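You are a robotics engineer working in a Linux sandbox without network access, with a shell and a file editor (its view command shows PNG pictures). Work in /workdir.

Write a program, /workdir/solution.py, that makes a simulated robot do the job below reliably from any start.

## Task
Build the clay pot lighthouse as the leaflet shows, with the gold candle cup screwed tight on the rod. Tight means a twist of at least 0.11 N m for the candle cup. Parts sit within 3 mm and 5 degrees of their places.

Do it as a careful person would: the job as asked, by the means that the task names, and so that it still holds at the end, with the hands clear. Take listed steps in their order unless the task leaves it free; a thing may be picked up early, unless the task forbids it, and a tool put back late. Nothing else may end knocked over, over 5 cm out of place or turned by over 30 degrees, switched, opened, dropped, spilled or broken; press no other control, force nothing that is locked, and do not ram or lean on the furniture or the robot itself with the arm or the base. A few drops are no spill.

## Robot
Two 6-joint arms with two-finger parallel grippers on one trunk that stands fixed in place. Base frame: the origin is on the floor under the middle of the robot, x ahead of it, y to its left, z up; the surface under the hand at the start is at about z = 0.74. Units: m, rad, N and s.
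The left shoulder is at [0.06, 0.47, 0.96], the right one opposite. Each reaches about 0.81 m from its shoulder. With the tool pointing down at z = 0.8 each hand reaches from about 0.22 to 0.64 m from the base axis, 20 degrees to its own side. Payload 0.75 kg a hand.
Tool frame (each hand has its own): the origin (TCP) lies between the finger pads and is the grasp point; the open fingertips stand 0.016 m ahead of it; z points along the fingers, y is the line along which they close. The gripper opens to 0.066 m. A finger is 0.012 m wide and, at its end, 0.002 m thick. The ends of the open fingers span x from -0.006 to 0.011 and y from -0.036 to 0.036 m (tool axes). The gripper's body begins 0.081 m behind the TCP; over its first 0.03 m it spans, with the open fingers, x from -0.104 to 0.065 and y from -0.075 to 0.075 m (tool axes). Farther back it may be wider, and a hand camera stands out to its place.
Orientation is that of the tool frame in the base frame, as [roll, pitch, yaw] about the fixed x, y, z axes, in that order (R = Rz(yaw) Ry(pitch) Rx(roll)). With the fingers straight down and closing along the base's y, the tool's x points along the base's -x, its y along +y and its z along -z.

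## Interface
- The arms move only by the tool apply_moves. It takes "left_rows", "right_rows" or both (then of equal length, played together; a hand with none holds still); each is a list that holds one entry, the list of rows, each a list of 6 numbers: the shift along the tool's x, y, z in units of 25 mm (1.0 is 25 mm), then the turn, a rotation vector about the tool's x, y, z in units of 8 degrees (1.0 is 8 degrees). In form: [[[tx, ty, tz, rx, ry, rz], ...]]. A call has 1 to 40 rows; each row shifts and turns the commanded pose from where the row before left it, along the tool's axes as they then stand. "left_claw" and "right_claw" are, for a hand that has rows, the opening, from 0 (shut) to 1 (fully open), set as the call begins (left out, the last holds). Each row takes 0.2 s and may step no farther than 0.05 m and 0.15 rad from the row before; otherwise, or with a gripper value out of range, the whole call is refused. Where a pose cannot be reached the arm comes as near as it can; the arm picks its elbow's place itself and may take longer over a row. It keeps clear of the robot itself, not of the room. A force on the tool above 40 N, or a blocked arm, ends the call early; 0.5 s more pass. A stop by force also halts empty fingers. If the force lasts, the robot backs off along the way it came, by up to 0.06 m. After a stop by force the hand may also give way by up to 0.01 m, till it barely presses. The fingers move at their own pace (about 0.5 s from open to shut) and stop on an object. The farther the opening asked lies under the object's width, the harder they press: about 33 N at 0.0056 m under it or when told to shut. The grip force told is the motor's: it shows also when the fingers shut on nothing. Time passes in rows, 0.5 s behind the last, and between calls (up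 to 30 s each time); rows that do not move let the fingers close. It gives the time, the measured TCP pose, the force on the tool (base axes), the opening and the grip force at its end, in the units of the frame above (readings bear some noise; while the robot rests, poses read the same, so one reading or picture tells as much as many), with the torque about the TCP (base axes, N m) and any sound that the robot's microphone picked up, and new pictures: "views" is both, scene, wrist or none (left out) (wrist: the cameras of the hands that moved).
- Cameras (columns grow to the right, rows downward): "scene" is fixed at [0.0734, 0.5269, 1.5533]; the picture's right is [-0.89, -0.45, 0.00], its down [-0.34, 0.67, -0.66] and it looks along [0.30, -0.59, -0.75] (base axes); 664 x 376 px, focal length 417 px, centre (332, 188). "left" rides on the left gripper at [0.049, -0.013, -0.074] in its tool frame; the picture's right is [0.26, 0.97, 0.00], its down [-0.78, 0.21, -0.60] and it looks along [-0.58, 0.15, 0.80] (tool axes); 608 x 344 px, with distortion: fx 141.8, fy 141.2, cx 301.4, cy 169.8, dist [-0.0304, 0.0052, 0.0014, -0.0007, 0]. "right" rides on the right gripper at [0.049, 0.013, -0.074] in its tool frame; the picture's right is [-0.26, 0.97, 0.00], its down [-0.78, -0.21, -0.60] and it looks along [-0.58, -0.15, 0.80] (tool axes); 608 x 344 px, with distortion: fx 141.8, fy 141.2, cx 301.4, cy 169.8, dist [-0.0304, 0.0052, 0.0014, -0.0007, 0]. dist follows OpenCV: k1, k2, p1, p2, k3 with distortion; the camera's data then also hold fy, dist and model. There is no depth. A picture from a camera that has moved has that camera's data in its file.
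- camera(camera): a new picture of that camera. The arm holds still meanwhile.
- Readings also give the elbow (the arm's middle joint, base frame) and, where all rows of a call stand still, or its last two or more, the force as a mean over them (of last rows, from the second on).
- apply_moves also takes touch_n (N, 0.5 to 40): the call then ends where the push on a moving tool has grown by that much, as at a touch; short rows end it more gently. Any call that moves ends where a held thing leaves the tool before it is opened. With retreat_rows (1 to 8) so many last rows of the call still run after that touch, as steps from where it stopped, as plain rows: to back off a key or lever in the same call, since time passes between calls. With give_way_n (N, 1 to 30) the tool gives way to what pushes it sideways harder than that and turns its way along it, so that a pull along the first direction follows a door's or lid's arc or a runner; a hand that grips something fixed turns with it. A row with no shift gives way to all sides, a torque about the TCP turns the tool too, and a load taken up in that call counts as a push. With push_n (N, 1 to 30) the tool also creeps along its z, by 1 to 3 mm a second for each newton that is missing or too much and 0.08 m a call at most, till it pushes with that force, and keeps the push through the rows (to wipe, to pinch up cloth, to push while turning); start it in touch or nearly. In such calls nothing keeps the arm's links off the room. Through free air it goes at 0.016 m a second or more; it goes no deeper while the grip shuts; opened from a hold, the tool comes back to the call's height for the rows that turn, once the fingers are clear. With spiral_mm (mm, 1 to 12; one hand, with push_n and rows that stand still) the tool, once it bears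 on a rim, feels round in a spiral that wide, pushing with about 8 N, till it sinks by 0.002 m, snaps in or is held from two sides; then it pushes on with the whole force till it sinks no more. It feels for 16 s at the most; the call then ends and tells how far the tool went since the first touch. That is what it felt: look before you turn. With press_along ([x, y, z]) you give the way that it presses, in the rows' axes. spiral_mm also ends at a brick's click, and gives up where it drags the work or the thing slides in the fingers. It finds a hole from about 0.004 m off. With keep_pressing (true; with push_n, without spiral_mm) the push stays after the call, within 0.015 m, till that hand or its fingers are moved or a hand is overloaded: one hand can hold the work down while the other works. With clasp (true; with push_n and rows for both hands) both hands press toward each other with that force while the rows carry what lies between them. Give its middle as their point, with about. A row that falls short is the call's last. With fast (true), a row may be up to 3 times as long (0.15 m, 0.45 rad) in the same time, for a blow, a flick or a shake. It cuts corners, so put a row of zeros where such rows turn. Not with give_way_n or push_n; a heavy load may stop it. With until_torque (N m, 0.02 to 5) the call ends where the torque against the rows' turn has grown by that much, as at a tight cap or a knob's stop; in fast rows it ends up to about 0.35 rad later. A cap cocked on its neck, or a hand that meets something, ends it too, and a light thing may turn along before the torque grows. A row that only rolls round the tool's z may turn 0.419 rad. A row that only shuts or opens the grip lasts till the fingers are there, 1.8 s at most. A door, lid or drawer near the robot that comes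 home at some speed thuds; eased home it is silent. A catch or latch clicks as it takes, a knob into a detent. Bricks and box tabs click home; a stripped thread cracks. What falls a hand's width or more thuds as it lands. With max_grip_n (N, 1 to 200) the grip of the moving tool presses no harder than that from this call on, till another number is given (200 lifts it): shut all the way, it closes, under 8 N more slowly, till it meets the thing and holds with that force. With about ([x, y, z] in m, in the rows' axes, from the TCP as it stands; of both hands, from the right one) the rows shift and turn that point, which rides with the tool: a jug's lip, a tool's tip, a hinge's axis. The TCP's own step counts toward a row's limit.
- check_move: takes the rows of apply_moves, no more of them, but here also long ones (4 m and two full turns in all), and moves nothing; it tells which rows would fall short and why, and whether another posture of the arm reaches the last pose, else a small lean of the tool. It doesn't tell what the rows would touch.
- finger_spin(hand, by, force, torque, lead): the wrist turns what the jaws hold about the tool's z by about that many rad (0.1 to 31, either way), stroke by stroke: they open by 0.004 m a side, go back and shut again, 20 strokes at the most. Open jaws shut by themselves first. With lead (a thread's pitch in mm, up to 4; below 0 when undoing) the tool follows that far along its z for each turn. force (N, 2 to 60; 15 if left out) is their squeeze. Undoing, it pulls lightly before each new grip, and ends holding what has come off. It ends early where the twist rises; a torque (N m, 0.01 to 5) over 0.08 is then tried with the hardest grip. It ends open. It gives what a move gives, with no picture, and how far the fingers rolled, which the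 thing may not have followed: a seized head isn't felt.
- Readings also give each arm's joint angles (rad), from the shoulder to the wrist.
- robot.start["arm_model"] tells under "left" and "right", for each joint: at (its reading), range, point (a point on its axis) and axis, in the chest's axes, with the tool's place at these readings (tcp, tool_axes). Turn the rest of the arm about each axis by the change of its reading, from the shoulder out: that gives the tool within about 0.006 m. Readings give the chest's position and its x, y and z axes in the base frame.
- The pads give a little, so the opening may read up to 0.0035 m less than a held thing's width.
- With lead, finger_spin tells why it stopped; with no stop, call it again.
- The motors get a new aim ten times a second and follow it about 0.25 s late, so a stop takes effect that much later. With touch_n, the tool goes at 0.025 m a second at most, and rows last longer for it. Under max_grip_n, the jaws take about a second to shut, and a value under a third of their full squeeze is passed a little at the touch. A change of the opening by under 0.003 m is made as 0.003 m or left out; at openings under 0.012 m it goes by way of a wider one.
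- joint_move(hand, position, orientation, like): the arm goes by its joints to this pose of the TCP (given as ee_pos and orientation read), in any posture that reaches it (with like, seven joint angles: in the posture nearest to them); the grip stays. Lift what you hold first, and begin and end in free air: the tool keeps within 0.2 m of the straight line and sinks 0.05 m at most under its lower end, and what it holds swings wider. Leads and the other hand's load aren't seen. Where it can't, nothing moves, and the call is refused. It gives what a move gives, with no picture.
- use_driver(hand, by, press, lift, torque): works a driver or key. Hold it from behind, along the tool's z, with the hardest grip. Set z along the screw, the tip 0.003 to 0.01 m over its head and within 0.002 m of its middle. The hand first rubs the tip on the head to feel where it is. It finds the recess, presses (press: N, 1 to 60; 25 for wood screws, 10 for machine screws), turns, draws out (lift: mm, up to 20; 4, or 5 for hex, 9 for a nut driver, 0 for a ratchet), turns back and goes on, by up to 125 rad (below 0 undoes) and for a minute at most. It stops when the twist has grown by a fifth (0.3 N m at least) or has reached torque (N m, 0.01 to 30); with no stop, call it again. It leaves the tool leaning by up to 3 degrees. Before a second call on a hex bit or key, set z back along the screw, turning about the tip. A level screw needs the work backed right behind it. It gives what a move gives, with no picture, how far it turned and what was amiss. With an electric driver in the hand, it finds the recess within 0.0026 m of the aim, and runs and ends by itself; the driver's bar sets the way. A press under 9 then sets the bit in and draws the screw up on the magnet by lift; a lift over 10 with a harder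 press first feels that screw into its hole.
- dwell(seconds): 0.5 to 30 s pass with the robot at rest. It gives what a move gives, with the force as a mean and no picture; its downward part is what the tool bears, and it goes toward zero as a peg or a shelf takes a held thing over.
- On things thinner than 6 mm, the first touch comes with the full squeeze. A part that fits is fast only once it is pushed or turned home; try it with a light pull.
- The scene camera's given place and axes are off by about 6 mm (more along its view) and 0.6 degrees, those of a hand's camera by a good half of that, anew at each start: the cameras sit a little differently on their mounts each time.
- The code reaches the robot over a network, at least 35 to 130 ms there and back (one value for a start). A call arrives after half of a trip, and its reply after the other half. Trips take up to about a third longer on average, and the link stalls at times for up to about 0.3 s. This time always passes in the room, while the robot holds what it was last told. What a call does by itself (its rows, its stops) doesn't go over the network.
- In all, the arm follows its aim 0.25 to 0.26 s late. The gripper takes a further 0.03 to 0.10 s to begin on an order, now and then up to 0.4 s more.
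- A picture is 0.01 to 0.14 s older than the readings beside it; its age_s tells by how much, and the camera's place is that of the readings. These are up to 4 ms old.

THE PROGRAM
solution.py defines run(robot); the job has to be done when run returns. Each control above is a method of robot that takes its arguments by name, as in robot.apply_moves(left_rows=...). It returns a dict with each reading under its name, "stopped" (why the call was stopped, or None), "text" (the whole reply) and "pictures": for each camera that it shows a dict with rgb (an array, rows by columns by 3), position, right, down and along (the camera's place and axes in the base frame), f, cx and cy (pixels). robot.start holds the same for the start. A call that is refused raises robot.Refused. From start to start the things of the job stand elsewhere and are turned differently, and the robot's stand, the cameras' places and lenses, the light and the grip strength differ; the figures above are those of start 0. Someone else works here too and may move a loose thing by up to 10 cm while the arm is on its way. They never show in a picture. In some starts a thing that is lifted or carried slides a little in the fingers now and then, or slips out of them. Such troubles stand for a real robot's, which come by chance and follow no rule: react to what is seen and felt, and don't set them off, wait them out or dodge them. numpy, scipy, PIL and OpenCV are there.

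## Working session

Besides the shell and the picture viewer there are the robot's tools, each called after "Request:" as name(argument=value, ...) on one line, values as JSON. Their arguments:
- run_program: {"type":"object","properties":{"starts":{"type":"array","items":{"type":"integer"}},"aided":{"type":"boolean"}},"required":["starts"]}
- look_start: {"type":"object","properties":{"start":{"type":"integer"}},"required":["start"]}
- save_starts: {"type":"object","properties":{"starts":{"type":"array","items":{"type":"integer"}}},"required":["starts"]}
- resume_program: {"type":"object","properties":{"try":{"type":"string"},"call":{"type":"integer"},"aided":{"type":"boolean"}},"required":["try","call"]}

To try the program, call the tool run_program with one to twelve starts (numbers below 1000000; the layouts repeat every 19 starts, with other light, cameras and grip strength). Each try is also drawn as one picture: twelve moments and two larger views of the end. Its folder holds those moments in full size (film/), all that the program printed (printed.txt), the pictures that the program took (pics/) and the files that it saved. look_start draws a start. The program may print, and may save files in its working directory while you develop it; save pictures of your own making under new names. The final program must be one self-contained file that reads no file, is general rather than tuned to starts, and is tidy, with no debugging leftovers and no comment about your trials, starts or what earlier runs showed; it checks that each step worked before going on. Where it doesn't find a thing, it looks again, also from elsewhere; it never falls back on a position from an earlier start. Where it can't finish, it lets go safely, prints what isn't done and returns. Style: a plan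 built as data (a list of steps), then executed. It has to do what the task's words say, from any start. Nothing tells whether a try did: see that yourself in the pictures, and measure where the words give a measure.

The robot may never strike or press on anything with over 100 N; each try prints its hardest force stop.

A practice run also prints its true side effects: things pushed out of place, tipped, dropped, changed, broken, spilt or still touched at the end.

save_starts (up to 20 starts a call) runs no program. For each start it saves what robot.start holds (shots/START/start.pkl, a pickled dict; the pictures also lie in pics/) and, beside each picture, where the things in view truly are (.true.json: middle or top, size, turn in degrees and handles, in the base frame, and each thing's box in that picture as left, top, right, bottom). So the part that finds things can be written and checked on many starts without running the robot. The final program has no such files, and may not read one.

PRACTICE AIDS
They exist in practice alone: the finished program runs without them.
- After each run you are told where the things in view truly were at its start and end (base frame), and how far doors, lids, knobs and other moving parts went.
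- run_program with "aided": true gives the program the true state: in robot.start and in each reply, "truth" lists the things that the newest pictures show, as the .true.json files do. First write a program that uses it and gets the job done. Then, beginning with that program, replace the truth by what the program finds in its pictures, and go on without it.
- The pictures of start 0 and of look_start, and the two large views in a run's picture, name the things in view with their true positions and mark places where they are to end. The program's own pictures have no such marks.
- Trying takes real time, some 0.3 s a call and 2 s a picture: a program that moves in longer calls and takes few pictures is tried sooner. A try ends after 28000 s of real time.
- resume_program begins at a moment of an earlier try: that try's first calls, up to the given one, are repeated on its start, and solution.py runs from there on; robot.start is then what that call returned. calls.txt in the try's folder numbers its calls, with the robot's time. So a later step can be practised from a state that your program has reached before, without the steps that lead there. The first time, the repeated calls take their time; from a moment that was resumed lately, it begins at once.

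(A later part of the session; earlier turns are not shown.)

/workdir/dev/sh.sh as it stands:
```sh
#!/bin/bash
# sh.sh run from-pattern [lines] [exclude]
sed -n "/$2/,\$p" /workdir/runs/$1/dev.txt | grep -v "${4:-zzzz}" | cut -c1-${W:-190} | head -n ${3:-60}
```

Request:
run_program(starts=[204,212,213,214,215,216,217,218,219,220,221,222], aided=true)

```text
start 204: the program ran to its end; ended at 1002 s after 691 calls; force stops 1, the hardest at 40 N; side effects: none; picture: runs/037_start204/film.png
truly, at the start (base frame, m): lighthouse base middle [0.48, -0.008, 0.83], turned -90.0 degrees; large red pot middle [0.574, -0.129, 0.777], turned 101.0 degrees; medium white pot middle [0.444, -0.138, 0.773], turned 130.0 degrees; small blue pot middle [0.456, 0.308, 0.76], turned 42.0 degrees; gallery saucer middle [0.532, -0.362, 0.746], turned -128.0 degrees; battery candle middle [0.442, -0.233, 0.765], turned -90.0 degrees; lantern tube middle [0.515, 0.123, 0.779], turned 149.0 degrees; lighthouse roof middle [0.356, -0.32, 0.761], turned 120.0 degrees; candle cup middle [0.303, 0.266, 0.751], turned -6.0 degrees; lighthouse project board middle [0.56, -0.008, 0.744], turned -90.0 degrees; lighthouse leaflet middle [0.734, -0.008, 0.882], turned -90.0 degrees
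truly, at the end (base frame, m): lighthouse base middle [0.35, 0.063, 0.83], turned -119.0 degrees; large red pot middle [0.349, 0.063, 0.797], turned 87.0 degrees; medium white pot middle [0.349, 0.063, 0.841], turned 157.0 degrees; small blue pot middle [0.35, 0.064, 0.877], turned -30.0 degrees; gallery saucer middle [0.349, 0.064, 0.903], turned -70.0 degrees; lantern tube middle [0.35, 0.064, 0.931], turned 132.0 degrees; lighthouse roof middle [0.351, 0.064, 0.976], turned -90.0 degrees; teal t-shirt middle [0.528, -0.539, 0.772], its own corners (two of the hem, then the upper outer ends) [[0.503, -0.566, 0.741], [0.513, -0.507, 0.741], [0.498, -0.448, 0.741], [0.572, -0.583, 0.741]], the middle of its top edge [0.543, -0.515, 0.801], 19% lying open
!! screw the cup tight: stopped in row 2 (left hand): the force on the tool passed its limit at 40 N (the readings are from after the stop); the commanded pose is now the measured one @513
The lighthouse is built.

start 212: the program ran to its end; ended at 868 s after 641 calls; force stops 0; side effects: none; picture: runs/037_start212/film.png
truly, at the start (base frame, m): lighthouse base middle [0.406, 0.086, 0.83], turned 62.0 degrees; large red pot middle [0.552, 0.217, 0.777], turned -101.0 degrees; medium white pot middle [0.485, -0.147, 0.773], turned 141.0 degrees; small blue pot middle [0.411, 0.227, 0.769], turned -82.0 degrees; gallery saucer middle [0.552, -0.246, 0.755], turned 7.0 degrees; battery candle middle [0.344, -0.291, 0.761], turned -112.0 degrees; lantern tube middle [0.57, 0.13, 0.779], turned 167.0 degrees; lighthouse roof middle [0.422, -0.05, 0.77], turned 109.0 degrees; candle cup middle [0.403, 0.294, 0.751], turned 85.0 degrees; lighthouse project board middle [0.538, -0.014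, 0.744], turned -89.0 degrees; lighthouse leaflet middle [0.712, -0.013, 0.882], turned -89.0 degrees; teal t-shirt middle [0.478, -0.539, 0.772], its own corners (two of the hem, then the upper outer ends) [[0.453, -0.566, 0.741], [0.463, -0.507, 0.741], [0.448, -0.448, 0.741], [0.522, -0.583, 0.741]], the middle of its top edge [0.493, -0.515, 0.801], 19% lying open
truly, at the end (base frame, m): lighthouse base middle [0.402, 0.101, 0.83], turned 41.0 degrees; large red pot middle [0.403, 0.101, 0.797], turned -59.0 degrees; medium white pot middle [0.402, 0.101, 0.841], turned -172.0 degrees; small blue pot middle [0.402, 0.1, 0.877], turned -120.0 degrees; gallery saucer middle [0.4, 0.1, 0.903], turned 64.0 degrees; lantern tube middle [0.402, 0.1, 0.931], turned 153.0 degrees; lighthouse roof middle [0.401, 0.101, 0.976], turned 117.0 degrees; teal t-shirt middle [0.478, -0.539, 0.772], its own corners (two of the hem, then the upper outer ends) [[0.453, -0.566, 0.741], [0.463, -0.507, 0.741], [0.448, -0.448, 0.741], [0.522, -0.583, 0.741]], the middle of its top edge [0.493, -0.515, 0.801], 19% lying open
The lighthouse is built.

start 213: the program ran to its end; ended at 945 s after 699 calls; force stops 0; side effects: none; picture: runs/037_start213/film.png
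truly, at the start (base frame, m): lighthouse base middle [0.372, -0.097, 0.83], turned -46.0 degrees; large red pot middle [0.304, 0.204, 0.774], turned 5.0 degrees; medium white pot middle [0.291, -0.304, 0.773], turned 3.0 degrees; small blue pot middle [0.5, 0.093, 0.769], turned -88.0 degrees; gallery saucer middle [0.426, -0.31, 0.755], turned -19.0 degrees; battery candle middle [0.526, -0.323, 0.765], turned 109.0 degrees; lantern tube middle [0.406, 0.068, 0.779], turned 26.0 degrees; lighthouse roof middle [0.365, -0.469, 0.761], turned 71.0 degrees; candle cup middle [0.502, -0.01, 0.76], turned 153.0 degrees; lighthouse project board middle [0.473, -0.066, 0.744], turned -87.0 degrees; lighthouse leaflet middle [0.647, -0.058, 0.882], turned -87.0 degrees; teal t-shirt middle [0.428, -0.639, 0.772], its own corners (two of the hem, then the upper outer ends) [[0.403, -0.666, 0.741], [0.413, -0.607, 0.741], [0.398, -0.548, 0.741], [0.472, -0.683, 0.741]], the middle of its top edge [0.443, -0.615, 0.801], 19% lying open
truly, at the end (base frame, m): lighthouse base middle [0.371, -0.109, 0.83], turned -55.0 degrees; large red pot middle [0.37, -0.11, 0.797], turned -132.0 degrees; medium white pot middle [0.37, -0.11, 0.841], turned 12.0 degrees; small blue pot middle [0.371, -0.11, 0.877], turned -91.0 degrees; gallery saucer middle [0.373, -0.11, 0.903], turned -5.0 degrees; lantern tube middle [0.372, -0.109, 0.931], turned 17.0 degrees; lighthouse roof middle [0.372, -0.11, 0.976], turned 121.0 degrees; teal t-shirt middle [0.428, -0.639, 0.772], its own corners (two of the hem, then the upper outer ends) [[0.403, -0.666, 0.741], [0.413, -0.607, 0.741], [0.398, -0.548, 0.741], [0.472, -0.683, 0.741]], the middle of its top edge [0.443, -0.615, 0.801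], 19% lying open; lighthouse project board middle [0.473, -0.066, 0.744], turned -87.0 degrees
!! put the candle in the cup: the candle does not sit at its place @555
The lighthouse is built.

start 214: the program ran to its end; ended at 909 s after 622 calls; force stops 0; side effects: none; picture: runs/037_start214/film.png
truly, at the start (base frame, m): lighthouse base middle [0.385, -0.057, 0.83], turned -87.0 degrees; large red pot middle [0.285, 0.317, 0.768], turned -167.0 degrees; medium white pot middle [0.375, -0.177, 0.773], turned 115.0 degrees; small blue pot middle [0.481, 0.321, 0.76], turned 173.0 degrees; gallery saucer middle [0.473, -0.307, 0.755], turned 9.0 degrees; battery candle middle [0.272, -0.228, 0.765], turned -103.0 degrees; lantern tube middle [0.46, 0.174, 0.779], turned 62.0 degrees; lighthouse roof middle [0.487, -0.181, 0.77], turned -111.0 degrees; candle cup middle [0.325, 0.125, 0.76], turned -50.0 degrees; lighthouse project board middle [0.465, -0.052, 0.744], turned -87.0 degrees; lighthouse leaflet middle [0.638, -0.042, 0.882], turned -87.0 degrees
truly, at the end (base frame, m): lighthouse base middle [0.38, -0.063, 0.83], turned -101.0 degrees; large red pot middle [0.379, -0.064, 0.797], turned -117.0 degrees; medium white pot middle [0.379, -0.062, 0.841], turned 113.0 degrees; small blue pot middle [0.379, -0.064, 0.877], turned -171.0 degrees; gallery saucer middle [0.379, -0.062, 0.903], turned 30.0 degrees; lantern tube middle [0.38, -0.063, 0.931], turned 102.0 degrees; lighthouse roof middle [0.38, -0.062, 0.976], turned -94.0 degrees; teal t-shirt middle [0.428, -0.539, 0.772], its own corners (two of the hem, then the upper outer ends) [[0.403, -0.566, 0.741], [0.413, -0.507, 0.741], [0.398, -0.448,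 0.741], [0.472, -0.583, 0.741]], the middle of its top edge [0.443, -0.515, 0.801], 19% lying open; lighthouse project board middle [0.465, -0.052, 0.744], turned -87.0 degrees
The lighthouse is built.

start 215: the program ran to its end; ended at 1095 s after 772 calls; force stops 0; side effects: none; picture: runs/037_start215/film.png
truly, at the start (base frame, m): lighthouse base middle [0.48, -0.058, 0.83], turned -90.0 degrees; large red pot middle [0.565, 0.217, 0.774], turned -12.0 degrees; medium white pot middle [0.507, -0.189, 0.773], turned -36.0 degrees; small blue pot middle [0.483, 0.068, 0.769], turned 124.0 degrees; gallery saucer middle [0.497, -0.316, 0.755], turned -164.0 degrees; battery candle middle [0.369, -0.272, 0.765], turned -172.0 degrees; lantern tube middle [0.351, 0.274, 0.77], turned -43.0 degrees; lighthouse roof middle [0.412, -0.415, 0.761], turned -79.0 degrees; candle cup middle [0.568, 0.122, 0.76], turned -19.0 degrees; lighthouse project board middle [0.56, -0.058, 0.744], turned -90.0 degrees; lighthouse leaflet middle [0.734, -0.058, 0.882], turned -90.0 degrees
truly, at the end (base frame, m): lighthouse base middle [0.365, -0.061, 0.83], turned -127.0 degrees; large red pot middle [0.365, -0.062, 0.797], turned -157.0 degrees; medium white pot middle [0.365, -0.062, 0.841], turned -28.0 degrees; small blue pot middle [0.364, -0.062, 0.877], turned 92.0 degrees; gallery saucer middle [0.366, -0.061, 0.903], turned -147.0 degrees; lantern tube middle [0.365, -0.062, 0.931], turned 20.0 degrees; lighthouse roof middle [0.365, -0.062, 0.976], turned -31.0 degrees; teal t-shirt middle [0.528, -0.589, 0.772], its own corners (two of the hem, then the upper outer ends) [[0.503, -0.616, 0.741], [0.513, -0.557, 0.741], [0.498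, -0.498, 0.741], [0.572, -0.633, 0.741]], the middle of its top edge [0.543, -0.565, 0.801], 19% lying open
!! put on the blue pot: stopped in row 10 (left hand): the held thing left the tool; the commanded pose is now the measured one @192
The lighthouse is built.

start 216: the program ran to its end; ended at 994 s after 712 calls; force stops 0; side effects: none; picture: runs/037_start216/film.png
truly, at the start (base frame, m): lighthouse base middle [0.41, 0.045, 0.83], turned 152.0 degrees; large red pot middle [0.435, 0.299, 0.777], turned -23.0 degrees; medium white pot middle [0.368, -0.276, 0.764], turned 101.0 degrees; small blue pot middle [0.317, 0.387, 0.76], turned 135.0 degrees; gallery saucer middle [0.462, -0.223, 0.754], turned -171.0 degrees; battery candle middle [0.349, 0.163, 0.765], turned -2.0 degrees; lantern tube middle [0.289, 0.062, 0.779], turned -176.0 degrees; lighthouse roof middle [0.387, -0.087, 0.77], turned -78.0 degrees; candle cup middle [0.28, -0.067, 0.76], turned -10.0 degrees; lighthouse project board middle [0.46, 0.042, 0.744], turned -90.0 degrees; teal t-shirt middle [0.428, -0.489, 0.772], its own corners (two of the hem, then the upper outer ends) [[0.403, -0.516, 0.741], [0.413, -0.457, 0.741], [0.398, -0.398, 0.741], [0.472, -0.533, 0.741]], the middle of its top edge [0.443, -0.465, 0.801], 19% lying open; lighthouse leaflet middle [0.634, 0.042, 0.882], turned -90.0 degrees
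truly, at the end (base frame, m): lighthouse base middle [0.384, 0.068, 0.83], turned 128.0 degrees; large red pot middle [0.384, 0.067, 0.797], turned 28.0 degrees; medium white pot middle [0.385, 0.068, 0.841], turned 5.0 degrees; small blue pot middle [0.385, 0.069, 0.877], turned -165.0 degrees; gallery saucer middle [0.384, 0.068, 0.903], turned -75.0 degrees; lantern tube middle [0.384, 0.068, 0.931], turned 180.0 degrees; lighthouse roof middle [0.383, 0.068, 0.976], turned -118.0 degrees; teal t-shirt middle [0.428, -0.489, 0.772], its own corners (two of the hem, then the upper outer ends) [[0.403, -0.516, 0.741], [0.413, -0.457, 0.741], [0.398, -0.398, 0.741], [0.472, -0.533, 0.741]], the middle of its top edge [0.443, -0.465, 0.801], 19% lying open; lighthouse project board middle [0.46, 0.042, 0.744], turned -90.0 degrees
The lighthouse is built.

start 217: the program ran to its end; ended at 1029 s after 722 calls; force stops 0; side effects: none; picture: runs/037_start217/film.png
truly, at the start (base frame, m): lighthouse base middle [0.49, -0.039, 0.83], turned -93.0 degrees; large red pot middle [0.44, 0.096, 0.777], turned 152.0 degrees; medium white pot middle [0.443, -0.192, 0.773], turned -71.0 degrees; small blue pot middle [0.365, -0.094, 0.769], turned -105.0 degrees; gallery saucer middle [0.575, -0.196, 0.755], turned 86.0 degrees; battery candle middle [0.505, -0.4, 0.756], turned -18.0 degrees; lantern tube middle [0.594, 0.089, 0.779], turned -139.0 degrees; lighthouse roof middle [0.377, -0.382, 0.761], turned -31.0 degrees; candle cup middle [0.404, 0.27, 0.751], turned 65.0 degrees; lighthouse project board middle [0.57, -0.043, 0.744], turned -93.0 degrees
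truly, at the end (base frame, m): lighthouse base middle [0.361, -0.057, 0.83], turned -89.0 degrees; large red pot middle [0.361, -0.058, 0.797], turned -178.0 degrees; medium white pot middle [0.36, -0.057, 0.841], turned -58.0 degrees; small blue pot middle [0.361, -0.056, 0.877], turned -105.0 degrees; gallery saucer middle [0.36, -0.057, 0.903], turned 109.0 degrees; lantern tube middle [0.361, -0.058, 0.931], turned -164.0 degrees; lighthouse roof middle [0.361, -0.059, 0.976], turned 7.0 degrees; teal t-shirt middle [0.528, -0.589, 0.772], its own corners (two of the hem, then the upper outer ends) [[0.503, -0.616, 0.741], [0.513, -0.557, 0.741], [0.498, -0.498, 0.741], [0.572, -0.633, 0.741]], the middle of its top edge [0.543, -0.565, 0.801], 19% lying open
The lighthouse is built.

start 218: the program ran to its end; ended at 1108 s after 816 calls; force stops 0; side effects: none; picture: runs/037_start218/film.png
truly, at the start (base frame, m): lighthouse base middle [0.483, -0.103, 0.83], turned -36.0 degrees; large red pot middle [0.409, 0.202, 0.777], turned 79.0 degrees; medium white pot middle [0.321, -0.22, 0.773], turned 38.0 degrees; small blue pot middle [0.342, 0.062, 0.769], turned -151.0 degrees; gallery saucer middle [0.436, -0.284, 0.755], turned 176.0 degrees; battery candle middle [0.313, -0.054, 0.765], turned 79.0 degrees; lantern tube middle [0.35, -0.127, 0.779], turned -23.0 degrees; lighthouse roof middle [0.512, -0.294, 0.77], turned 177.0 degrees; candle cup middle [0.377, 0.329, 0.751], turned 56.0 degrees; lighthouse project board middle [0.519, -0.058, 0.744], turned -93.0 degrees; lighthouse leaflet middle [0.693, -0.067, 0.882], turned -93.0 degrees
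truly, at the end (base frame, m): lighthouse base middle [0.449, -0.121, 0.83], turned -51.0 degrees; large red pot middle [0.448, -0.121, 0.797], turned 12.0 degrees; medium white pot middle [0.449, -0.122, 0.841], turned 21.0 degrees; small blue pot middle [0.45, -0.121, 0.877], turned 175.0 degrees; gallery saucer middle [0.45, -0.122, 0.903], turned 177.0 degrees; lantern tube middle [0.45, -0.121, 0.931], turned -34.0 degrees; lighthouse roof middle [0.45, -0.122, 0.976], turned -162.0 degrees; teal t-shirt middle [0.478, -0.538, 0.772], its own corners (two of the hem, then the upper outer ends) [[0.453, -0.566, 0.741], [0.464, -0.507, 0.741], [0.448, -0.448, 0.741], [0.523, -0.583, 0.741]], the middle of its top edge [0.493, -0.515, 0.801], 19% lying open
!! put on the blue pot: stopped in row 6 (right hand): the held thing left the tool; the commanded pose is now the measured one @214
The lighthouse is built.

start 219: the program ran to its end; ended at 951 s after 671 calls; force stops 0; side effects: none; picture: runs/037_start219/film.png
truly, at the start (base frame, m): lighthouse base middle [0.478, -0.094, 0.83], turned 81.0 degrees; large red pot middle [0.343, 0.103, 0.777], turned -90.0 degrees; medium white pot middle [0.323, -0.209, 0.773], turned -175.0 degrees; small blue pot middle [0.494, 0.041, 0.769], turned -35.0 degrees; gallery saucer middle [0.436, -0.476, 0.746], turned -125.0 degrees; battery candle middle [0.319, -0.058, 0.765], turned -83.0 degrees; lantern tube middle [0.435, 0.128, 0.779], turned 169.0 degrees; lighthouse roof middle [0.497, -0.277, 0.77], turned 92.0 degrees; candle cup middle [0.361, -0.128, 0.76], turned 44.0 degrees; lighthouse project board middle [0.514, -0.101, 0.744], turned -86.0 degrees; lighthouse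 leaflet middle [0.688, -0.089, 0.882], turned -86.0 degrees
truly, at the end (base frame, m): lighthouse base middle [0.449, -0.145, 0.83], turned 55.0 degrees; large red pot middle [0.448, -0.146, 0.797], turned -82.0 degrees; medium white pot middle [0.449, -0.147, 0.841], turned 160.0 degrees; small blue pot middle [0.449, -0.146, 0.877], turned -18.0 degrees; gallery saucer middle [0.449, -0.147, 0.903], turned -109.0 degrees; lantern tube middle [0.449, -0.146, 0.931], turned -179.0 degrees; lighthouse roof middle [0.45, -0.146, 0.976], turned 109.0 degrees; lighthouse project board middle [0.514, -0.101, 0.744], turned -86.0 degrees; teal t-shirt middle [0.478, -0.689, 0.772], its own corners (two of the hem, then the upper outer ends) [[0.453, -0.716, 0.741], [0.463, -0.657, 0.741], [0.448, -0.598, 0.741], [0.522, -0.733, 0.741]], the middle of its top edge [0.493, -0.665, 0.801], 19% lying open
The lighthouse is built.

start 220: the program ran to its end; ended at 925 s after 654 calls; force stops 0; side effects: none; picture: runs/037_start220/film.png
truly, at the start (base frame, m): lighthouse base middle [0.452, 0.026, 0.83], turned -93.0 degrees; large red pot middle [0.384, 0.254, 0.777], turned -96.0 degrees; medium white pot middle [0.338, -0.106, 0.773], turned 12.0 degrees; small blue pot middle [0.456, 0.147, 0.769], turned -54.0 degrees; gallery saucer middle [0.484, -0.253, 0.752], turned 22.0 degrees; battery candle middle [0.372, -0.219, 0.765], turned 132.0 degrees; lantern tube middle [0.411, 0.401, 0.77], turned 163.0 degrees; lighthouse roof middle [0.545, -0.109, 0.77], turned 168.0 degrees; candle cup middle [0.593, 0.347, 0.751], turned -127.0 degrees; lighthouse project board middle [0.532, 0.021, 0.744], turned -93.0 degrees; lighthouse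 leaflet middle [0.706, 0.01, 0.882], turned -93.0 degrees
truly, at the end (base frame, m): lighthouse base middle [0.356, 0.063, 0.83], turned -97.0 degrees; large red pot middle [0.356, 0.062, 0.797], turned -99.0 degrees; medium white pot middle [0.356, 0.064, 0.841], turned 66.0 degrees; small blue pot middle [0.356, 0.064, 0.877], turned -70.0 degrees; gallery saucer middle [0.356, 0.063, 0.903], turned 115.0 degrees; lantern tube middle [0.356, 0.064, 0.931], turned 118.0 degrees; lighthouse roof middle [0.357, 0.064, 0.976], turned -166.0 degrees; teal t-shirt middle [0.478, -0.489, 0.772], its own corners (two of the hem, then the upper outer ends) [[0.453, -0.516, 0.741], [0.463, -0.457, 0.741], [0.448, -0.398, 0.741], [0.522, -0.533, 0.741]], the middle of its top edge [0.493, -0.465, 0.801], 19% lying open
The lighthouse is built.

start 221: the program ran to its end; ended at 1418 s after 910 calls; force stops 0; side effects: none; picture: runs/037_start221/film.png
truly, at the start (base frame, m): lighthouse base middle [0.451, -0.085, 0.83], turned -95.0 degrees; large red pot middle [0.566, 0.15, 0.775], turned 102.0 degrees; medium white pot middle [0.371, -0.258, 0.773], turned -88.0 degrees; small blue pot middle [0.355, 0.232, 0.76], turned -141.0 degrees; gallery saucer middle [0.529, -0.38, 0.755], turned 29.0 degrees; battery candle middle [0.363, -0.368, 0.765], turned -165.0 degrees; lantern tube middle [0.47, 0.214, 0.77], turned 46.0 degrees; lighthouse roof middle [0.538, -0.282, 0.77], turned 23.0 degrees; candle cup middle [0.337, 0.096, 0.76], turned 21.0 degrees; lighthouse project board middle [0.527, -0.124, 0.744], turned -88.0 degrees; lighthouse leaflet middle [0.701, -0.119, 0.882], turned -88.0 degrees
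truly, at the end (base frame, m): lighthouse base middle [0.45, -0.095, 0.83], turned -134.0 degrees; large red pot middle [0.449, -0.096, 0.797], turned 43.0 degrees; medium white pot middle [0.449, -0.095, 0.841], turned -119.0 degrees; small blue pot middle [0.45, -0.096, 0.877], turned -42.0 degrees; gallery saucer middle [0.449, -0.096, 0.903], turned 23.0 degrees; lantern tube middle [0.449, -0.096, 0.931], turned -10.0 degrees; lighthouse roof middle [0.449, -0.095, 0.976], turned 46.0 degrees; teal t-shirt middle [0.478, -0.639, 0.772], its own corners (two of the hem, then the upper outer ends) [[0.453, -0.666, 0.741], [0.463, -0.607, 0.741], [0.448, -0.548, 0.741], [0.522, -0.683, 0.741]], the middle of its top edge [0.493, -0.615, 0.801], 19% lying open; lighthouse project board middle [0.527, -0.124, 0.744], turned -88.0 degrees
truly, parts that move: door lever turns from 0 (shut) to 40 (open) degrees: -0 at the start, -0 to -0 on the way, -0 at the end
!! put on the blue pot: stopped in row 10 (left hand): the held thing left the tool; the commanded pose is now the measured one @160
!! put on the blue pot: stopped in row 16 (left hand): the held thing left the tool; the commanded pose is now the measured one @203
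!! put the roof on the tube: stopped in row 7 (right hand): the held thing left the tool; the commanded pose is now the measured one @857
The lighthouse is built.

start 222: the program ran to its end; ended at 907 s after 640 calls; force stops 0; side effects: none; picture: runs/037_start222/film.png
truly, at the start (base frame, m): lighthouse base middle [0.446, 0.025, 0.83], turned -94.0 degrees; large red pot middle [0.475, 0.277, 0.777], turned 10.0 degrees; medium white pot middle [0.328, -0.1, 0.773], turned -118.0 degrees; small blue pot middle [0.375, 0.155, 0.769], turned -94.0 degrees; gallery saucer middle [0.474, -0.253, 0.752], turned 17.0 degrees; battery candle middle [0.31, -0.198, 0.765], turned 155.0 degrees; lantern tube middle [0.466, 0.159, 0.779], turned 88.0 degrees; lighthouse roof middle [0.506, -0.105, 0.77], turned -94.0 degrees; candle cup middle [0.568, 0.184, 0.76], turned -7.0 degrees; lighthouse project board middle [0.525, 0.019, 0.744], turned -94.0 degrees; lighthouse leaflet middle [0.699, 0.006, 0.882], turned -94.0 degrees; teal t-shirt middle [0.478, -0.539, 0.772], its own corners (two of the hem, then the upper outer ends) [[0.453, -0.566, 0.741], [0.463, -0.507, 0.741], [0.448, -0.448, 0.741], [0.522, -0.583, 0.741]], the middle of its top edge [0.493, -0.515, 0.801], 19% lying open
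truly, at the end (base frame, m): lighthouse base middle [0.341, 0.045, 0.83], turned -102.0 degrees; large red pot middle [0.34, 0.045, 0.797], turned -9.0 degrees; medium white pot middle [0.34, 0.045, 0.841], turned -70.0 degrees; small blue pot middle [0.341, 0.046, 0.877], turned -113.0 degrees; gallery saucer middle [0.341, 0.044, 0.903], turned 112.0 degrees; lantern tube middle [0.341, 0.046, 0.931], turned 66.0 degrees; lighthouse roof middle [0.341, 0.046, 0.976], turned -73.0 degrees; teal t-shirt middle [0.478, -0.539, 0.772], its own corners (two of the hem, then the upper outer ends) [[0.453, -0.566, 0.741], [0.463, -0.507, 0.741], [0.448, -0.448, 0.741], [0.522, -0.583, 0.741]], the middle of its top edge [0.493, -0.515, 0.801], 19% lying open
The lighthouse is built.
```

```bash
cd /workdir; W=170 dev/sh.sh 037_start204 "== 7 screw" 70 "look\|turn t" ; echo ------; W=170 dev/sh.sh 037_start213 "== 8 put" 48 "trim"
```

```text
== 7 screw the cup tight @282 t=434.7
    trim 2x [-0.3 -1.2 2.7] -> [0.6 -0.3 0.5]
    twists -2 3 6 4 4 5 0 0 5 5 4 5 4 1 3 4 3 4 2
    turn end @320 q6 2.66 M 0.02 w 0.066 tip [-0.9 1.4 167.7] tilt 0.8 est 157.3 | rel 132.0 0.906 base -79.0 [0.36, 0.059] 0
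    trim 1x [1.2 -2.5 1.3] -> [0.1 -0.6 1.2]
    twists 2 2 3 1 7 1 2 4 4 1 4 5 3 1 3 4 1 2 3
    turn end @348 q6 2.65 M -0.02 w 0.066 tip [-1.1 1.6 163.6] tilt 1.0 est 156.5 | rel 190.0 0.905 base -81.0 [0.358, 0.06] 0
    trim 5x [1.4 -1.3 4.4] -> [0.7 -0.0 -0.2]
    twists 4 4 3 2 5 3 2 1 4 2 8 4 1 0 1 5 1 2 -3
    turn end @380 q6 2.65 M -0.02 w 0.066 tip [-0.5 0.9 167.6] tilt 0.3 est 155.8 | rel 248.0 0.905 base -82.0 [0.357, 0.06] 0
    trim 2x [0.7 -1.2 1.7] -> [-0.5 -0.4 1.4]
    twists 2 0 -2 3 6 8 7 2 -2 1 2 1 2 2 -2 4 7 3 4
    turn end @409 q6 2.65 M -0.03 w 0.066 tip [-1.5 2.0 164.5] tilt 0.4 est 154.7 | rel 306.0 0.904 base -84.0 [0.357, 0.061] 0
    trim 3x [1.4 -1.8 3.9] -> [0.7 0.0 -0.1]
    twists 3 2 1 5 5 6 1 7 4 2 5 1 0 3 2 4 3 4 4
    turn end @439 q6 2.64 M -0.04 w 0.066 tip [-1.2 1.5 165.2] tilt 0.4 est 153.6 | rel 8.0 0.903 base -88.0 [0.354, 0.061] 0
    trim 1x [1.2 -1.5 3.3] -> [-0.6 0.1 1.0]
    twists 0 2 1 4 4 4 3 1 1 3 3 3 5 2 5 6 7 3 2
    turn end @467 q6 2.64 M 0.02 w 0.066 tip [-0.5 1.2 165.4] tilt 0.5 est 153.2 | rel 64.0 0.902 base -88.0 [0.354, 0.062] 0
    trim 2x [0.9 -0.7 3.2] -> [-0.4 0.7 1.0]
    twists 1 3 7 0 3 4 6 4 0 5 4 3 6 6 7 2 4 1 1
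    turn end @497 q6 2.64 M -0.03 w 0.0658 tip [-0.3 1.6 164.7] tilt 0.9 est 152.7 | rel 120.0 0.901 base -88.0 [0.354, 0.063] 0
    trim 1x [1.0 -1.2 2.8] -> [-0.1 -0.1 -0.1]
    trim 1x [0.5 -1.2 0.2] -> [0.4 0.6 -0.8]
   # 513 apply_moves {'stopped': 'stopped in row 2 (left hand): the force on the tool passed its limit at 40 N (the readings are from after the stop); the commanded pose 
!! screw the cup tight: stopped in row 2 (left hand): the force on the tool passed its limit at 40 N (the readings are from after the stop); the commanded pose is now the
Could not screw the cup tight: stopped in row 2 (left hand): the force on the tool passed its limit at 40 N (the readings are from after the stop); the commanded pose is 
== 7 screw the cup tight @519 t=749.9
    trim 1x [2.0 -2.3 1.0] -> [0.2 -1.8 1.4]
    trim 1x [-0.3 -0.1 5.1] -> [0.1 -0.3 0.2]
    twists 15 15 21 22 23 30
    turn end @550 q6 -1.70 M 0.01 w 0.066 tip [2.6 4.8 164.3] tilt 0.3 est 152.3 | rel 7.0 0.901 base -119.0 [0.35, 0.063] 0
The cup is tight, the wrist reads 0.27 N m.
  truth red[-1.0 0.0]z20t0 white[-1.0 0.0]z68t0 blue[0.0 1.0]z108t0 saucer[-1.0 1.0]z148t0 cup[0.0 0.0]z152t0 | err bas4 red4 whi4 blu5 sau4 cup4 can5 tub5 roo4
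== 8 put the candle in the cup @551 t=794.6
  pick candle right lean 15 lam 15 tool 15 tilt 0 q [ 0.456  0.555  1.812  0.364  0.656 -1.212] score 1.79 @551
    trim 1x [3.2 2.1 2.6] -> [-0.2 0.6 2.3]
    trim 1x [-1.4 -0.2 -0.5] -> [-0.6 -0.2 -0.4]
      candle vs base est [92.6 -295.8 8.0] true [93.0 -295.0 7.0] tilt 1.1/0 inhand [5.4 -0.1 28.0] [-15.4 -0.9 -55.2] w 0.0362
      candle vs base est [0.2 -0.1 141.1] true [-1.0 0.0 141.0] tilt 2.1/2 inhand [5.3 -0.4 28.1] [-15.4 0.8 -55.2] w 0.0362
      candle vs base est [-0.3 0.6 141.1] true [-1.0 0.0 140.0] tilt 2.3/2 inhand [5.5 -0.3 27.9] [-16.5 1.0 -54.9] w 0.0362
      candle vs base est [-0.1 0.3 130.0] true [-1.0 0.0 129.0] tilt 0.5/2 inhand [5.6 -0.3 28.0] [-16.9 0.9 -54.7] w 0.0362
      candle vs base est [0.1 -1.5 113.0] true [0.0 -2.0 112.0] tilt 0.6/2 inhand [5.6 -0.3 27.9] [-17.3 0.5 -54.6] w 0.0362
    trim 4x [0.1 2.3 4.0] -> [0.3 0.2 -0.8]
      candle vs base est [0.0 0.2 118.0] true [-1.0 0.0 118.0] tilt 0.8/3 inhand [5.6 -0.2 27.8] [-17.2 0.4 -54.7] w 0.0362
   dip True moved [0.6 -1.1 -12.4] left -1.6 @585
      candle vs base est [0.6 -0.7 105.5] true [0.0 -1.0 105.0] tilt 1.7/2 inhand [6.0 -0.3 27.8] [-18.2 0.3 -54.3] w 0.0362
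   dip True moved [0.1 1.0 -0.9] left -0.1 @590
   release candle foot 168.9 true [0.918, 0.951] @590
  seated True candle [-0.1 -1.2 0.4] tilt 0.4 upset False [0.0 0.0 104.0] 0
  truth red[-1.0 0.0]z20t0 white[-1.0 0.0]z68t0 blue[0.0 1.0]z108t0 saucer[-1.0 1.0]z148t0 cup[0.0 0.0]z152t0 candle[0.0 0.0]z169t0 | err bas4 red4 whi4 blu4 sau4 cup4 ca
== 9 put the tube over the candle @595 t=857.8
  pick tube left lean 15 lam 15 tool 15 tilt 0 q [ 0.669  0.765  1.265 -0.041  0.846 -0.041] score 1.99 @595
    trim 1x [1.2 -1.5 0.6] -> [-0.2 0.5 0.8]
    trim 4x [-0.8 0.1 -2.4] -> [-0.6 0.5 0.8]
      tube vs base est [165.0 59.7 19.3] true [164.0 61.0 19.0] tilt 0.2/0 inhand [15.7 0.1 59.3] [-15.3 -0.1 -55.2] w 0.0505
      tube vs base est [-0.6 1.1 178.5] true [-1.0 1.0 178.0] tilt 0.0/0 inhand [15.7 0.2 59.4] [-15.3 -0.1 -55.2] w 0.0505
      tube vs base est [-0.9 1.0 178.7] true [-1.0 1.0 179.0] tilt 0.3/0 inhand [15.7 0.1 59.5] [-15.3 0.1 -55.2] w 0.0505
      tube vs base est [-1.7 0.3 141.4] true [-2.0 1.0 141.0] tilt 0.3/0 inhand [15.6 0.1 59.4] [-15.1 0.1 -55.3] w 0.0505
      tube vs base est [-0.5 0.5 128.5] true [-1.0 1.0 128.0] tilt 0.2/0 inhand [15.5 0.1 59.3] [-14.9 0.0 -55.3] w 0.0505
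    trim 4x [0.7 -0.6 0.0] -> [-0.7 0.3 0.1]
      tube vs base est [0.5 0.0 128.7] true [0.0 0.0 128.0] tilt 0.4/0 inhand [15.5 0.1 59.3] [-15.0 -0.1 -55.3] w 0.0505
   dip True moved [-1.6 -0.2 -8.9] left -0.0 @631
      tube vs base est [-0.8 -0.4 119.5] true [-1.0 0.0 119.0] tilt 0.9/1 inhand [15.6 0.2 59.3] [-15.1 -0.3 -55.3] w 0.0505
   dip True moved [0.0 0.0 0.0] left -0.5 @634
   release tube foot 152.1 true [0.901, 0.962] @634
  seated True tube [0.2 -0.7 0.5] tilt 0.3 upset False [0.0 0.0 101.0] 0
  truth red[-1.0 0.0]z20t0 white[-1.0 0.0]z68t0 blue[0.0 1.0]z108t0 saucer[-1.0 1.0]z148t0 cup[0.0 0.0]z152t0 candle[0.0 0.0]z169t0 tube[0.0 0.0]z152t0 | err bas4 red3 wh
== 10 put the roof on the tube @639 t=920.5
  pick roof right lean 25 lam 25 tool 25 tilt 0 q [ 0.683  0.476  1.99  -0.411  0.995  2.541] score 1.61 @639
------
== 8 put the candle in the cup @514 t=683.9
  pick candle right lean 5 lam 5 tool 7 tilt 2 q [ 0.304  0.688  1.522 -0.014  0.875  0.061] score 1.91 @514
   look 519 approach r:can+0.94
   look 523 pick r:can+0.97
   look 526 pick r:can+0.96
   look 529 check_hold r:can+1.00
      candle vs base est [158.2 -211.2 3.4] true [154.0 -214.0 5.0] tilt 2.2/1 inhand [3.2 0.1 27.8] [-8.8 -1.1 -56.6] w 0.0367
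   look 534 watch l:sau+0.86 l:cup+0.91 l:blu+0.96 l:can+0.92 l:whi+1.00 l:red+0.96 l:bas+0.88
      candle vs base est [-3.5 -4.1 133.8] true [-3.0 -6.0 133.0] tilt 1.5/1 inhand [3.1 -0.1 27.7] [-8.0 0.2 -56.7] w 0.0367
   look 535 check_hold r:can+0.96 r:bas+0.93 r:red+0.95 r:sau+0.92 r:whi+0.97 r:cup+0.89 r:blu+1.00 r:tub+1.00 l:sau+0.85 l:cup+0.89 l:blu+0.97 l:can+0.94 l:whi+1.00 l:re
      candle vs base est [-3.4 -4.9 133.8] true [-3.0 -6.0 133.0] tilt 1.9/1 inhand [3.4 -0.1 27.2] [-6.8 0.4 -56.9] w 0.0367
   look 538 check_hold r:can+0.97 r:bas+0.98 r:sau+0.91 r:whi+0.98 r:cup+0.89 r:red+1.00 r:blu+1.00 l:sau+0.80 l:cup+0.83 l:blu+0.97 l:can+0.93 l:whi+1.00 l:red+0.98 l:ba
      candle vs base est [-0.3 -0.2 119.2] true [0.0 -1.0 118.0] tilt 0.3/1 inhand [3.7 0.0 26.9] [-6.9 0.0 -56.9] w 0.0367
   look 541 check_hold r:can+0.96 r:bas+0.92 r:sau+0.93 r:whi+0.95 r:cup+0.78 r:red+1.00 r:blu+1.00 l:sau+0.81 l:cup+0.81 l:blu+1.00 l:can+0.95 l:whi+1.00 l:red+0.96 l:ba
      candle vs base est [0.1 0.4 118.7] true [0.0 0.0 118.0] tilt 0.4/1 inhand [3.9 0.1 26.7] [-7.2 -0.0 -56.8] w 0.0367
   dip True moved [-1.3 -0.6 -11.5] left -0.2 @546
   look 547 check_hold r:can+0.72 r:bas+0.97 r:red+0.98 r:whi+0.98 r:sau+0.91 r:cup+0.90 r:blu+1.00 l:sau+0.85 l:blu+1.00 l:whi+0.98 l:red+0.98 l:bas+0.88 l:cup+0.89 l:ca
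      candle vs base est [-0.1 0.4 107.3] true [0.0 0.0 107.0] tilt 6.6/11 inhand [4.6 0.1 26.2] [-11.9 -0.9 -56.0] w 0.037
   dip False moved [0.6 0.2 -0.3] left 2.6 @550
   release candle foot 171.4 true [0.917, 0.958] @550
   look 554 is_seated r:sau+0.88 r:can+1.00 r:bas+0.89 r:cup+0.60 r:whi+0.98 r:red+0.90 r:blu+1.00
   look 555 is_seated l:sau+0.80 l:blu+0.98 l:can+0.82 l:whi+1.00 l:red+1.00 l:bas+0.91 l:cup+0.78
  seated False candle [-1.0 -1.2 2.7] tilt 1.7 upset False [0.0 0.0 107.0] 12
!! put the candle in the cup: the candle does not sit at its place @555
Could not put the candle in the cup: the candle does not sit at its place
== 8 put the candle in the cup @559 t=750.5
  pick candle right lean 5 lam 5 tool 5 tilt 2 q [ 0.818  0.403  1.386  0.063  1.329 -0.016] score 1.90 @559
   look 564 approach r:sau+0.92 r:bas+0.98 r:can+0.94 r:cup-0.98+0.98 r:red+0.92 r:whi+0.92 r:tub+1.00 r:blu+1.00
   look 568 pick r:can+0.96 r:sau+0.95 r:bas+0.99 r:cup+0.93 r:red+0.95 r:whi+0.97 r:tub+1.00 r:blu+1.00
   look 573 pick r:can+0.81
   look 577 check_hold r:can+0.89 r:bas+0.96 r:sau+0.97 r:red+0.97 r:cup+0.87 r:whi+0.97 r:blu+1.00 r:tub+1.00
      candle vs base est [-0.2 -1.8 144.4] true [0.0 -2.0 146.0] tilt 7.3/10 inhand [2.1 -0.1 28.1] [-12.3 -0.0 -56.0] w 0.0367
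   look 582 watch l:sau+0.86 l:cup+0.98 l:blu+1.00 l:can+0.87 l:whi+0.92 l:red+1.00 l:bas+0.88
      candle vs base est [-1.6 -2.4 139.8] true [-2.0 -3.0 140.0] tilt 4.1/3 inhand [3.1 0.6 26.6] [-14.9 -2.9 -55.2] w 0.0367
   look 583 check_hold r:can+1.00 r:sau+0.96 r:bas+0.92 r:cup+0.87 r:whi+0.98 r:red+0.98 r:tub+1.00 r:blu+1.00 l:sau+0.83 l:cup+0.96 l:blu+1.00 l:can+0.86 l:whi+0.92 l:re
      candle vs base est [-1.7 -2.2 140.3] true [-2.0 -3.0 140.0] tilt 4.9/3 inhand [3.3 0.5 26.3] [-16.2 -2.5 -54.9] w 0.0367
   look 585 check_hold r:can+0.99 r:bas+0.90 r:sau+0.96 r:cup+0.94 r:whi+0.98 r:red+0.91 r:blu+1.00 l:sau+0.86 l:cup+0.96 l:blu+1.00 l:can+0.92 l:whi+0.96 l:red+1.00 l:ba
      candle vs base est [-0.3 -1.0 129.1] true [-1.0 -2.0 128.0] tilt 1.5/2 inhand [3.6 0.5 26.1] [-17.3 -2.3 -54.6] w 0.0367
   look 588 check_hold r:can+0.99 r:bas+0.90 r:sau+0.96 r:whi+0.96 r:red+0.84 r:cup+0.98 r:blu+1.00 l:sau+0.85 l:blu+1.00 l:can+0.96 l:whi+0.94 l:red+1.00 l:cup+0.86 l:ba
      candle vs base est [-0.5 -1.2 115.9] true [-1.0 -2.0 115.0] tilt 0.3/3 inhand [3.5 0.5 26.1] [-17.0 -2.2 -54.7] w 0.0367
   look 595 check_hold r:can+0.96 r:bas+0.91 r:sau+0.94 r:whi+0.98 r:cup+0.96 r:red+0.93 r:blu+0.97 l:sau+0.87 l:blu+1.00 l:can+0.89 l:whi+0.96 l:red+1.00 l:cup+0.86 l:ba
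      candle vs base est [0.9 0.6 116.1] true [1.0 0.0 115.0] tilt 0.6/3 inhand [3.7 0.5 26.1] [-17.3 -2.0 -54.6] w 0.0367
   dip True moved [-1.2 -0.1 -10.0] left -1.2 @598
   look 599 check_hold r:can+0.97 r:bas+0.90 r:whi+0.93 r:sau+0.97 r:red+0.90 r:blu+1.00 r:cup+1.00 l:sau+0.87 l:blu+1.00 l:whi+0.98 l:red+1.00 l:bas+0.92 l:cup+0.91 l:ca
      candle vs base est [0.0 0.7 105.7] true [0.0 0.0 105.0] tilt 1.7/2 inhand [3.9 0.5 26.1] [-18.3 -2.1 -54.3] w 0.0367
   dip True moved [1.1 0.4 -0.4] left -0.0 @603
   release candle foot 169.6 true [0.918, 0.951] @603
   look 607 is_seated r:bas+0.87 r:sau+0.97 r:cup+0.93 r:can+0.98 r:whi+0.93 r:red+0.89 r:blu+1.00
```

```bash
cd /workdir; grep -h "^!!\|  pick\|set_down\|inspect \|seated" runs/037_start221/dev.txt | cut -c1-170; sed -n 505,516p runs/037_start204/calls.txt | cut -c1-200
```

```text
  pick red left lean 36 lam 36 tool 30 tilt 14 q [ 0.724  0.852  1.175 -0.602  0.92   1.668] score 1.45 @20
  pick red left lean 36 lam 36 tool 36 tilt 0 q [ 0.314  0.871  1.208  0.598  0.635 -1.138] score 1.49 @25
   look 93 is_seated l:bas+0.80 l:red+0.97
   look 94 is_seated r:bas+0.85 r:red+0.99
  seated True red [1.6 -1.5 -0.2] tilt 0.5 upset False [1.0 -1.0 -33.0] 0
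  pick white right lean 5 lam 5 tool 5 tilt 0 q [ 0.604  0.365  2.042 -0.034  0.664 -0.05 ] score 1.88 @94
   look 140 is_seated r:whi+1.00 r:bas+0.87 r:red+0.89
   look 141 is_seated l:whi+0.98 l:bas+0.89 l:red+0.97
  seated True white [-0.2 -0.8 0.5] tilt 0.2 upset False [-1.0 -1.0 11.0] 0
  pick blue left lean 36 lam 36 tool 36 tilt 0 q [ 0.375  0.582  1.887  0.679  1.035 -2.435] score 1.49 @141
!! put on the blue pot: stopped in row 10 (left hand): the held thing left the tool; the commanded pose is now the measured one @160
   look 169 inspect l:cup+0.85 l:whi+0.78 l:bas+0.73 l:red+0.88 l:tub+0.97
   look 174 inspect r:cup+0.97 r:tub+1.00
   look 177 inspect r:cup+0.82 r:tub+1.00
  inspect blue @166-177 true [0.346, 0.236, 0.76] tilt 0 est [0.348 0.236 0.76 ] tilt 0
  pick blue left lean 36 lam 36 tool 36 tilt 0 q [ 0.373  0.565  1.929  0.688  1.014 -2.463] score 1.49 @177
!! put on the blue pot: stopped in row 16 (left hand): the held thing left the tool; the commanded pose is now the measured one @203
   look 234 inspect l:tub-0.27+0.96 l:whi+0.92 l:red+0.97 l:bas+0.73 l:cup+1.00
   look 237 inspect l:tub+0.94 l:cup+0.85
   look 242 inspect r:tub+0.95 r:cup+0.81
   look 245 inspect r:tub+1.00 r:cup+0.88
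  inspect blue @229-245 true [0.422, 0.204, 0.761] tilt 110 est [0.424 0.203 0.762] tilt 110
  pick blue left lean 112 lam -112 tool 12 tilt 110 q [ 0.667  0.754  1.44  -0.109  1.153 -1.807] score 1.30 @245
  set_down blue [ 0.37  -0.004  0.778] tilt 110 @262
   look 275 set_down l:blu+0.89 l:cup+1.00 l:whi+1.00 l:roo+0.67 l:red+1.00 l:bas+1.00
   look 278 inspect l:cup+0.94 l:red+0.98 l:whi+0.99 l:bas+0.75
   look 281 inspect l:whi-0.59 l:cup+1.00 l:red+1.00 l:bas+0.94
   look 286 inspect r:whi+0.69 r:bas+0.87 r:red+1.00
   look 289 inspect r:tub+1.00 r:cup+0.82 r:bas+0.81 r:red+1.00
  inspect blue @275-289 true [0.362, 0.016, 0.77] tilt 110 est [0.364 0.016 0.771] tilt 109
  pick blue left lean 56 lam 56 tool 54 tilt 109 q [0.697 0.801 1.686 1.469 0.819 0.982] score 0.24 @289
  set_down blue [0.409 0.041 0.749] tilt 0 @304
   look 320 set_down l:blu+0.79 l:cup+0.96 l:whi+0.76 l:bas+0.94 l:red+1.00 l:roo-
  pick blue right lean 20 lam 20 tool 20 tilt 0 q [ 0.979  0.914  1.067 -0.034  0.832 -0.04 ] score 1.76 @320
   look 357 is_seated r:blu+0.97 r:bas+0.91 r:whi+0.88 r:red+0.94
   look 358 is_seated l:blu+1.00 l:bas+0.85 l:red+0.98 l:whi+0.98
  seated True blue [0.9 0.4 0.3] tilt 0.1 upset False [1.0 0.0 47.0] 0
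  pick saucer right lean 5 lam 5 tool 5 tilt 0 q [ 0.2    0.667  1.595 -0.033  0.805 -0.043] score 1.90 @358
   look 397 is_seated r:sau+0.89 r:bas+0.98 r:whi+0.97 r:red+0.92 r:blu+1.00
   look 398 is_seated l:blu+1.00 l:sau+0.80 l:red+0.98 l:whi+0.96 l:bas+0.88
  seated True saucer [-1.1 -0.4 0.5] tilt 0.5 upset False [-1.0 -1.0 73.0] 0
  pick cup right lean 25 lam 25 tool 25 tilt 0 q [ 1.12   0.927  1.11  -0.032  0.689 -0.049] score 1.70 @398
   look 436 is_seated r:cup+0.93 r:sau+0.99 r:whi+0.98 r:bas+0.91 r:red+0.90 r:blu+1.00
   look 437 is_seated l:blu+1.00 l:sau+0.89 l:cup+0.96 l:whi+0.93 l:red+0.97 l:bas+0.90
  seated True cup [-0.5 -0.7 -0.1] tilt 0.3 upset False [0.0 0.0 88.0] 0
  pick candle right lean 0 lam 0 tool 5 tilt 5 q [ 0.381  0.326  2.234 -0.166  0.555  0.12 ] score 1.66 @717
   look 765 is_seated r:can+0.87 r:sau+0.90 r:cup-0.58+0.77 r:bas+0.97 r:red+0.90 r:whi+0.97 r:blu+0.94
   look 766 is_seated l:sau+0.76 l:can+0.92 l:blu+0.96 l:whi+0.98 l:red+0.96 l:bas+0.79 l:cup+0.81
  seated True candle [0.6 -0.2 0.0] tilt 0.7 upset False [-1.0 0.0 104.0] 0
  pick tube left lean 10 lam 10 tool 10 tilt 0 q [ 0.537  0.588  1.617 -0.051  0.773 -0.036] score 1.94 @766
  set_down tube [ 0.29  -0.001  0.749] tilt 0 @784
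   look 797 set_down l:tub+0.95 l:roo+0.74 l:can-0.00 l:sau+0.88 l:blu+1.00 l:cup+0.95 l:whi+0.97 l:red+1.00 l:bas+0.94
  pick tube right lean 15 lam 15 tool 15 tilt 0 q [ 1.114  0.608  1.57  -0.03   0.721 -0.049] score 1.99 @797
   look 839 is_seated r:tub+0.96 r:bas+0.96 r:whi+0.93 r:sau+0.92 r:red+0.93 r:can+0.96 r:blu+1.00
   look 840 is_seated l:blu+0.87 l:tub+0.97 l:sau+0.78 l:red+0.98 l:whi+0.98 l:bas+0.86
  seated True tube [-0.0 0.1 0.7] tilt 0.5 upset False [-1.0 0.0 101.0] 0
  pick roof right lean 15 lam 15 tool 15 tilt 0 q [ 0.383  0.619  1.603 -0.036  0.67  -0.045] score 1.98 @840
!! put the roof on the tube: stopped in row 7 (right hand): the held thing left the tool; the commanded pose is now the measured one @857
   look 868 inspect 
   look 871 inspect 
  inspect roof @863-871 true [0.536, -0.28, 0.77] tilt 0 est [ 0.537 -0.281  0.77 ] tilt 0
  pick roof right lean 15 lam 15 tool 15 tilt 0 q [ 0.389  0.62   1.603 -0.036  0.671 -0.043] score 1.98 @871
   look 905 is_seated r:roo+0.91 r:bas+1.00 r:red+0.86 r:whi+0.94 r:sau+0.93 r:tub+0.97 r:blu+1.00
   look 906 is_seated l:sau+0.81 l:blu+1.00 l:roo+0.82 l:red+0.98 l:whi+0.94 l:bas+0.80 l:tub+0.92
  seated True roof [-0.2 1.1 0.3] tilt 0.9 upset False [-1.0 0.0 146.0] 0
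505 732.3 s apply_moves
506 734.7 s apply_moves
507 735.7 s apply_moves
508 736.7 s apply_moves
509 737.7 s apply_moves
510 738.6 s apply_moves
511 739.6 s apply_moves
512 740.6 s apply_moves
513 741.9 s apply_moves
514 742.7 s joint_move
515 743.5 s apply_moves
516 745.3 s apply_moves
```

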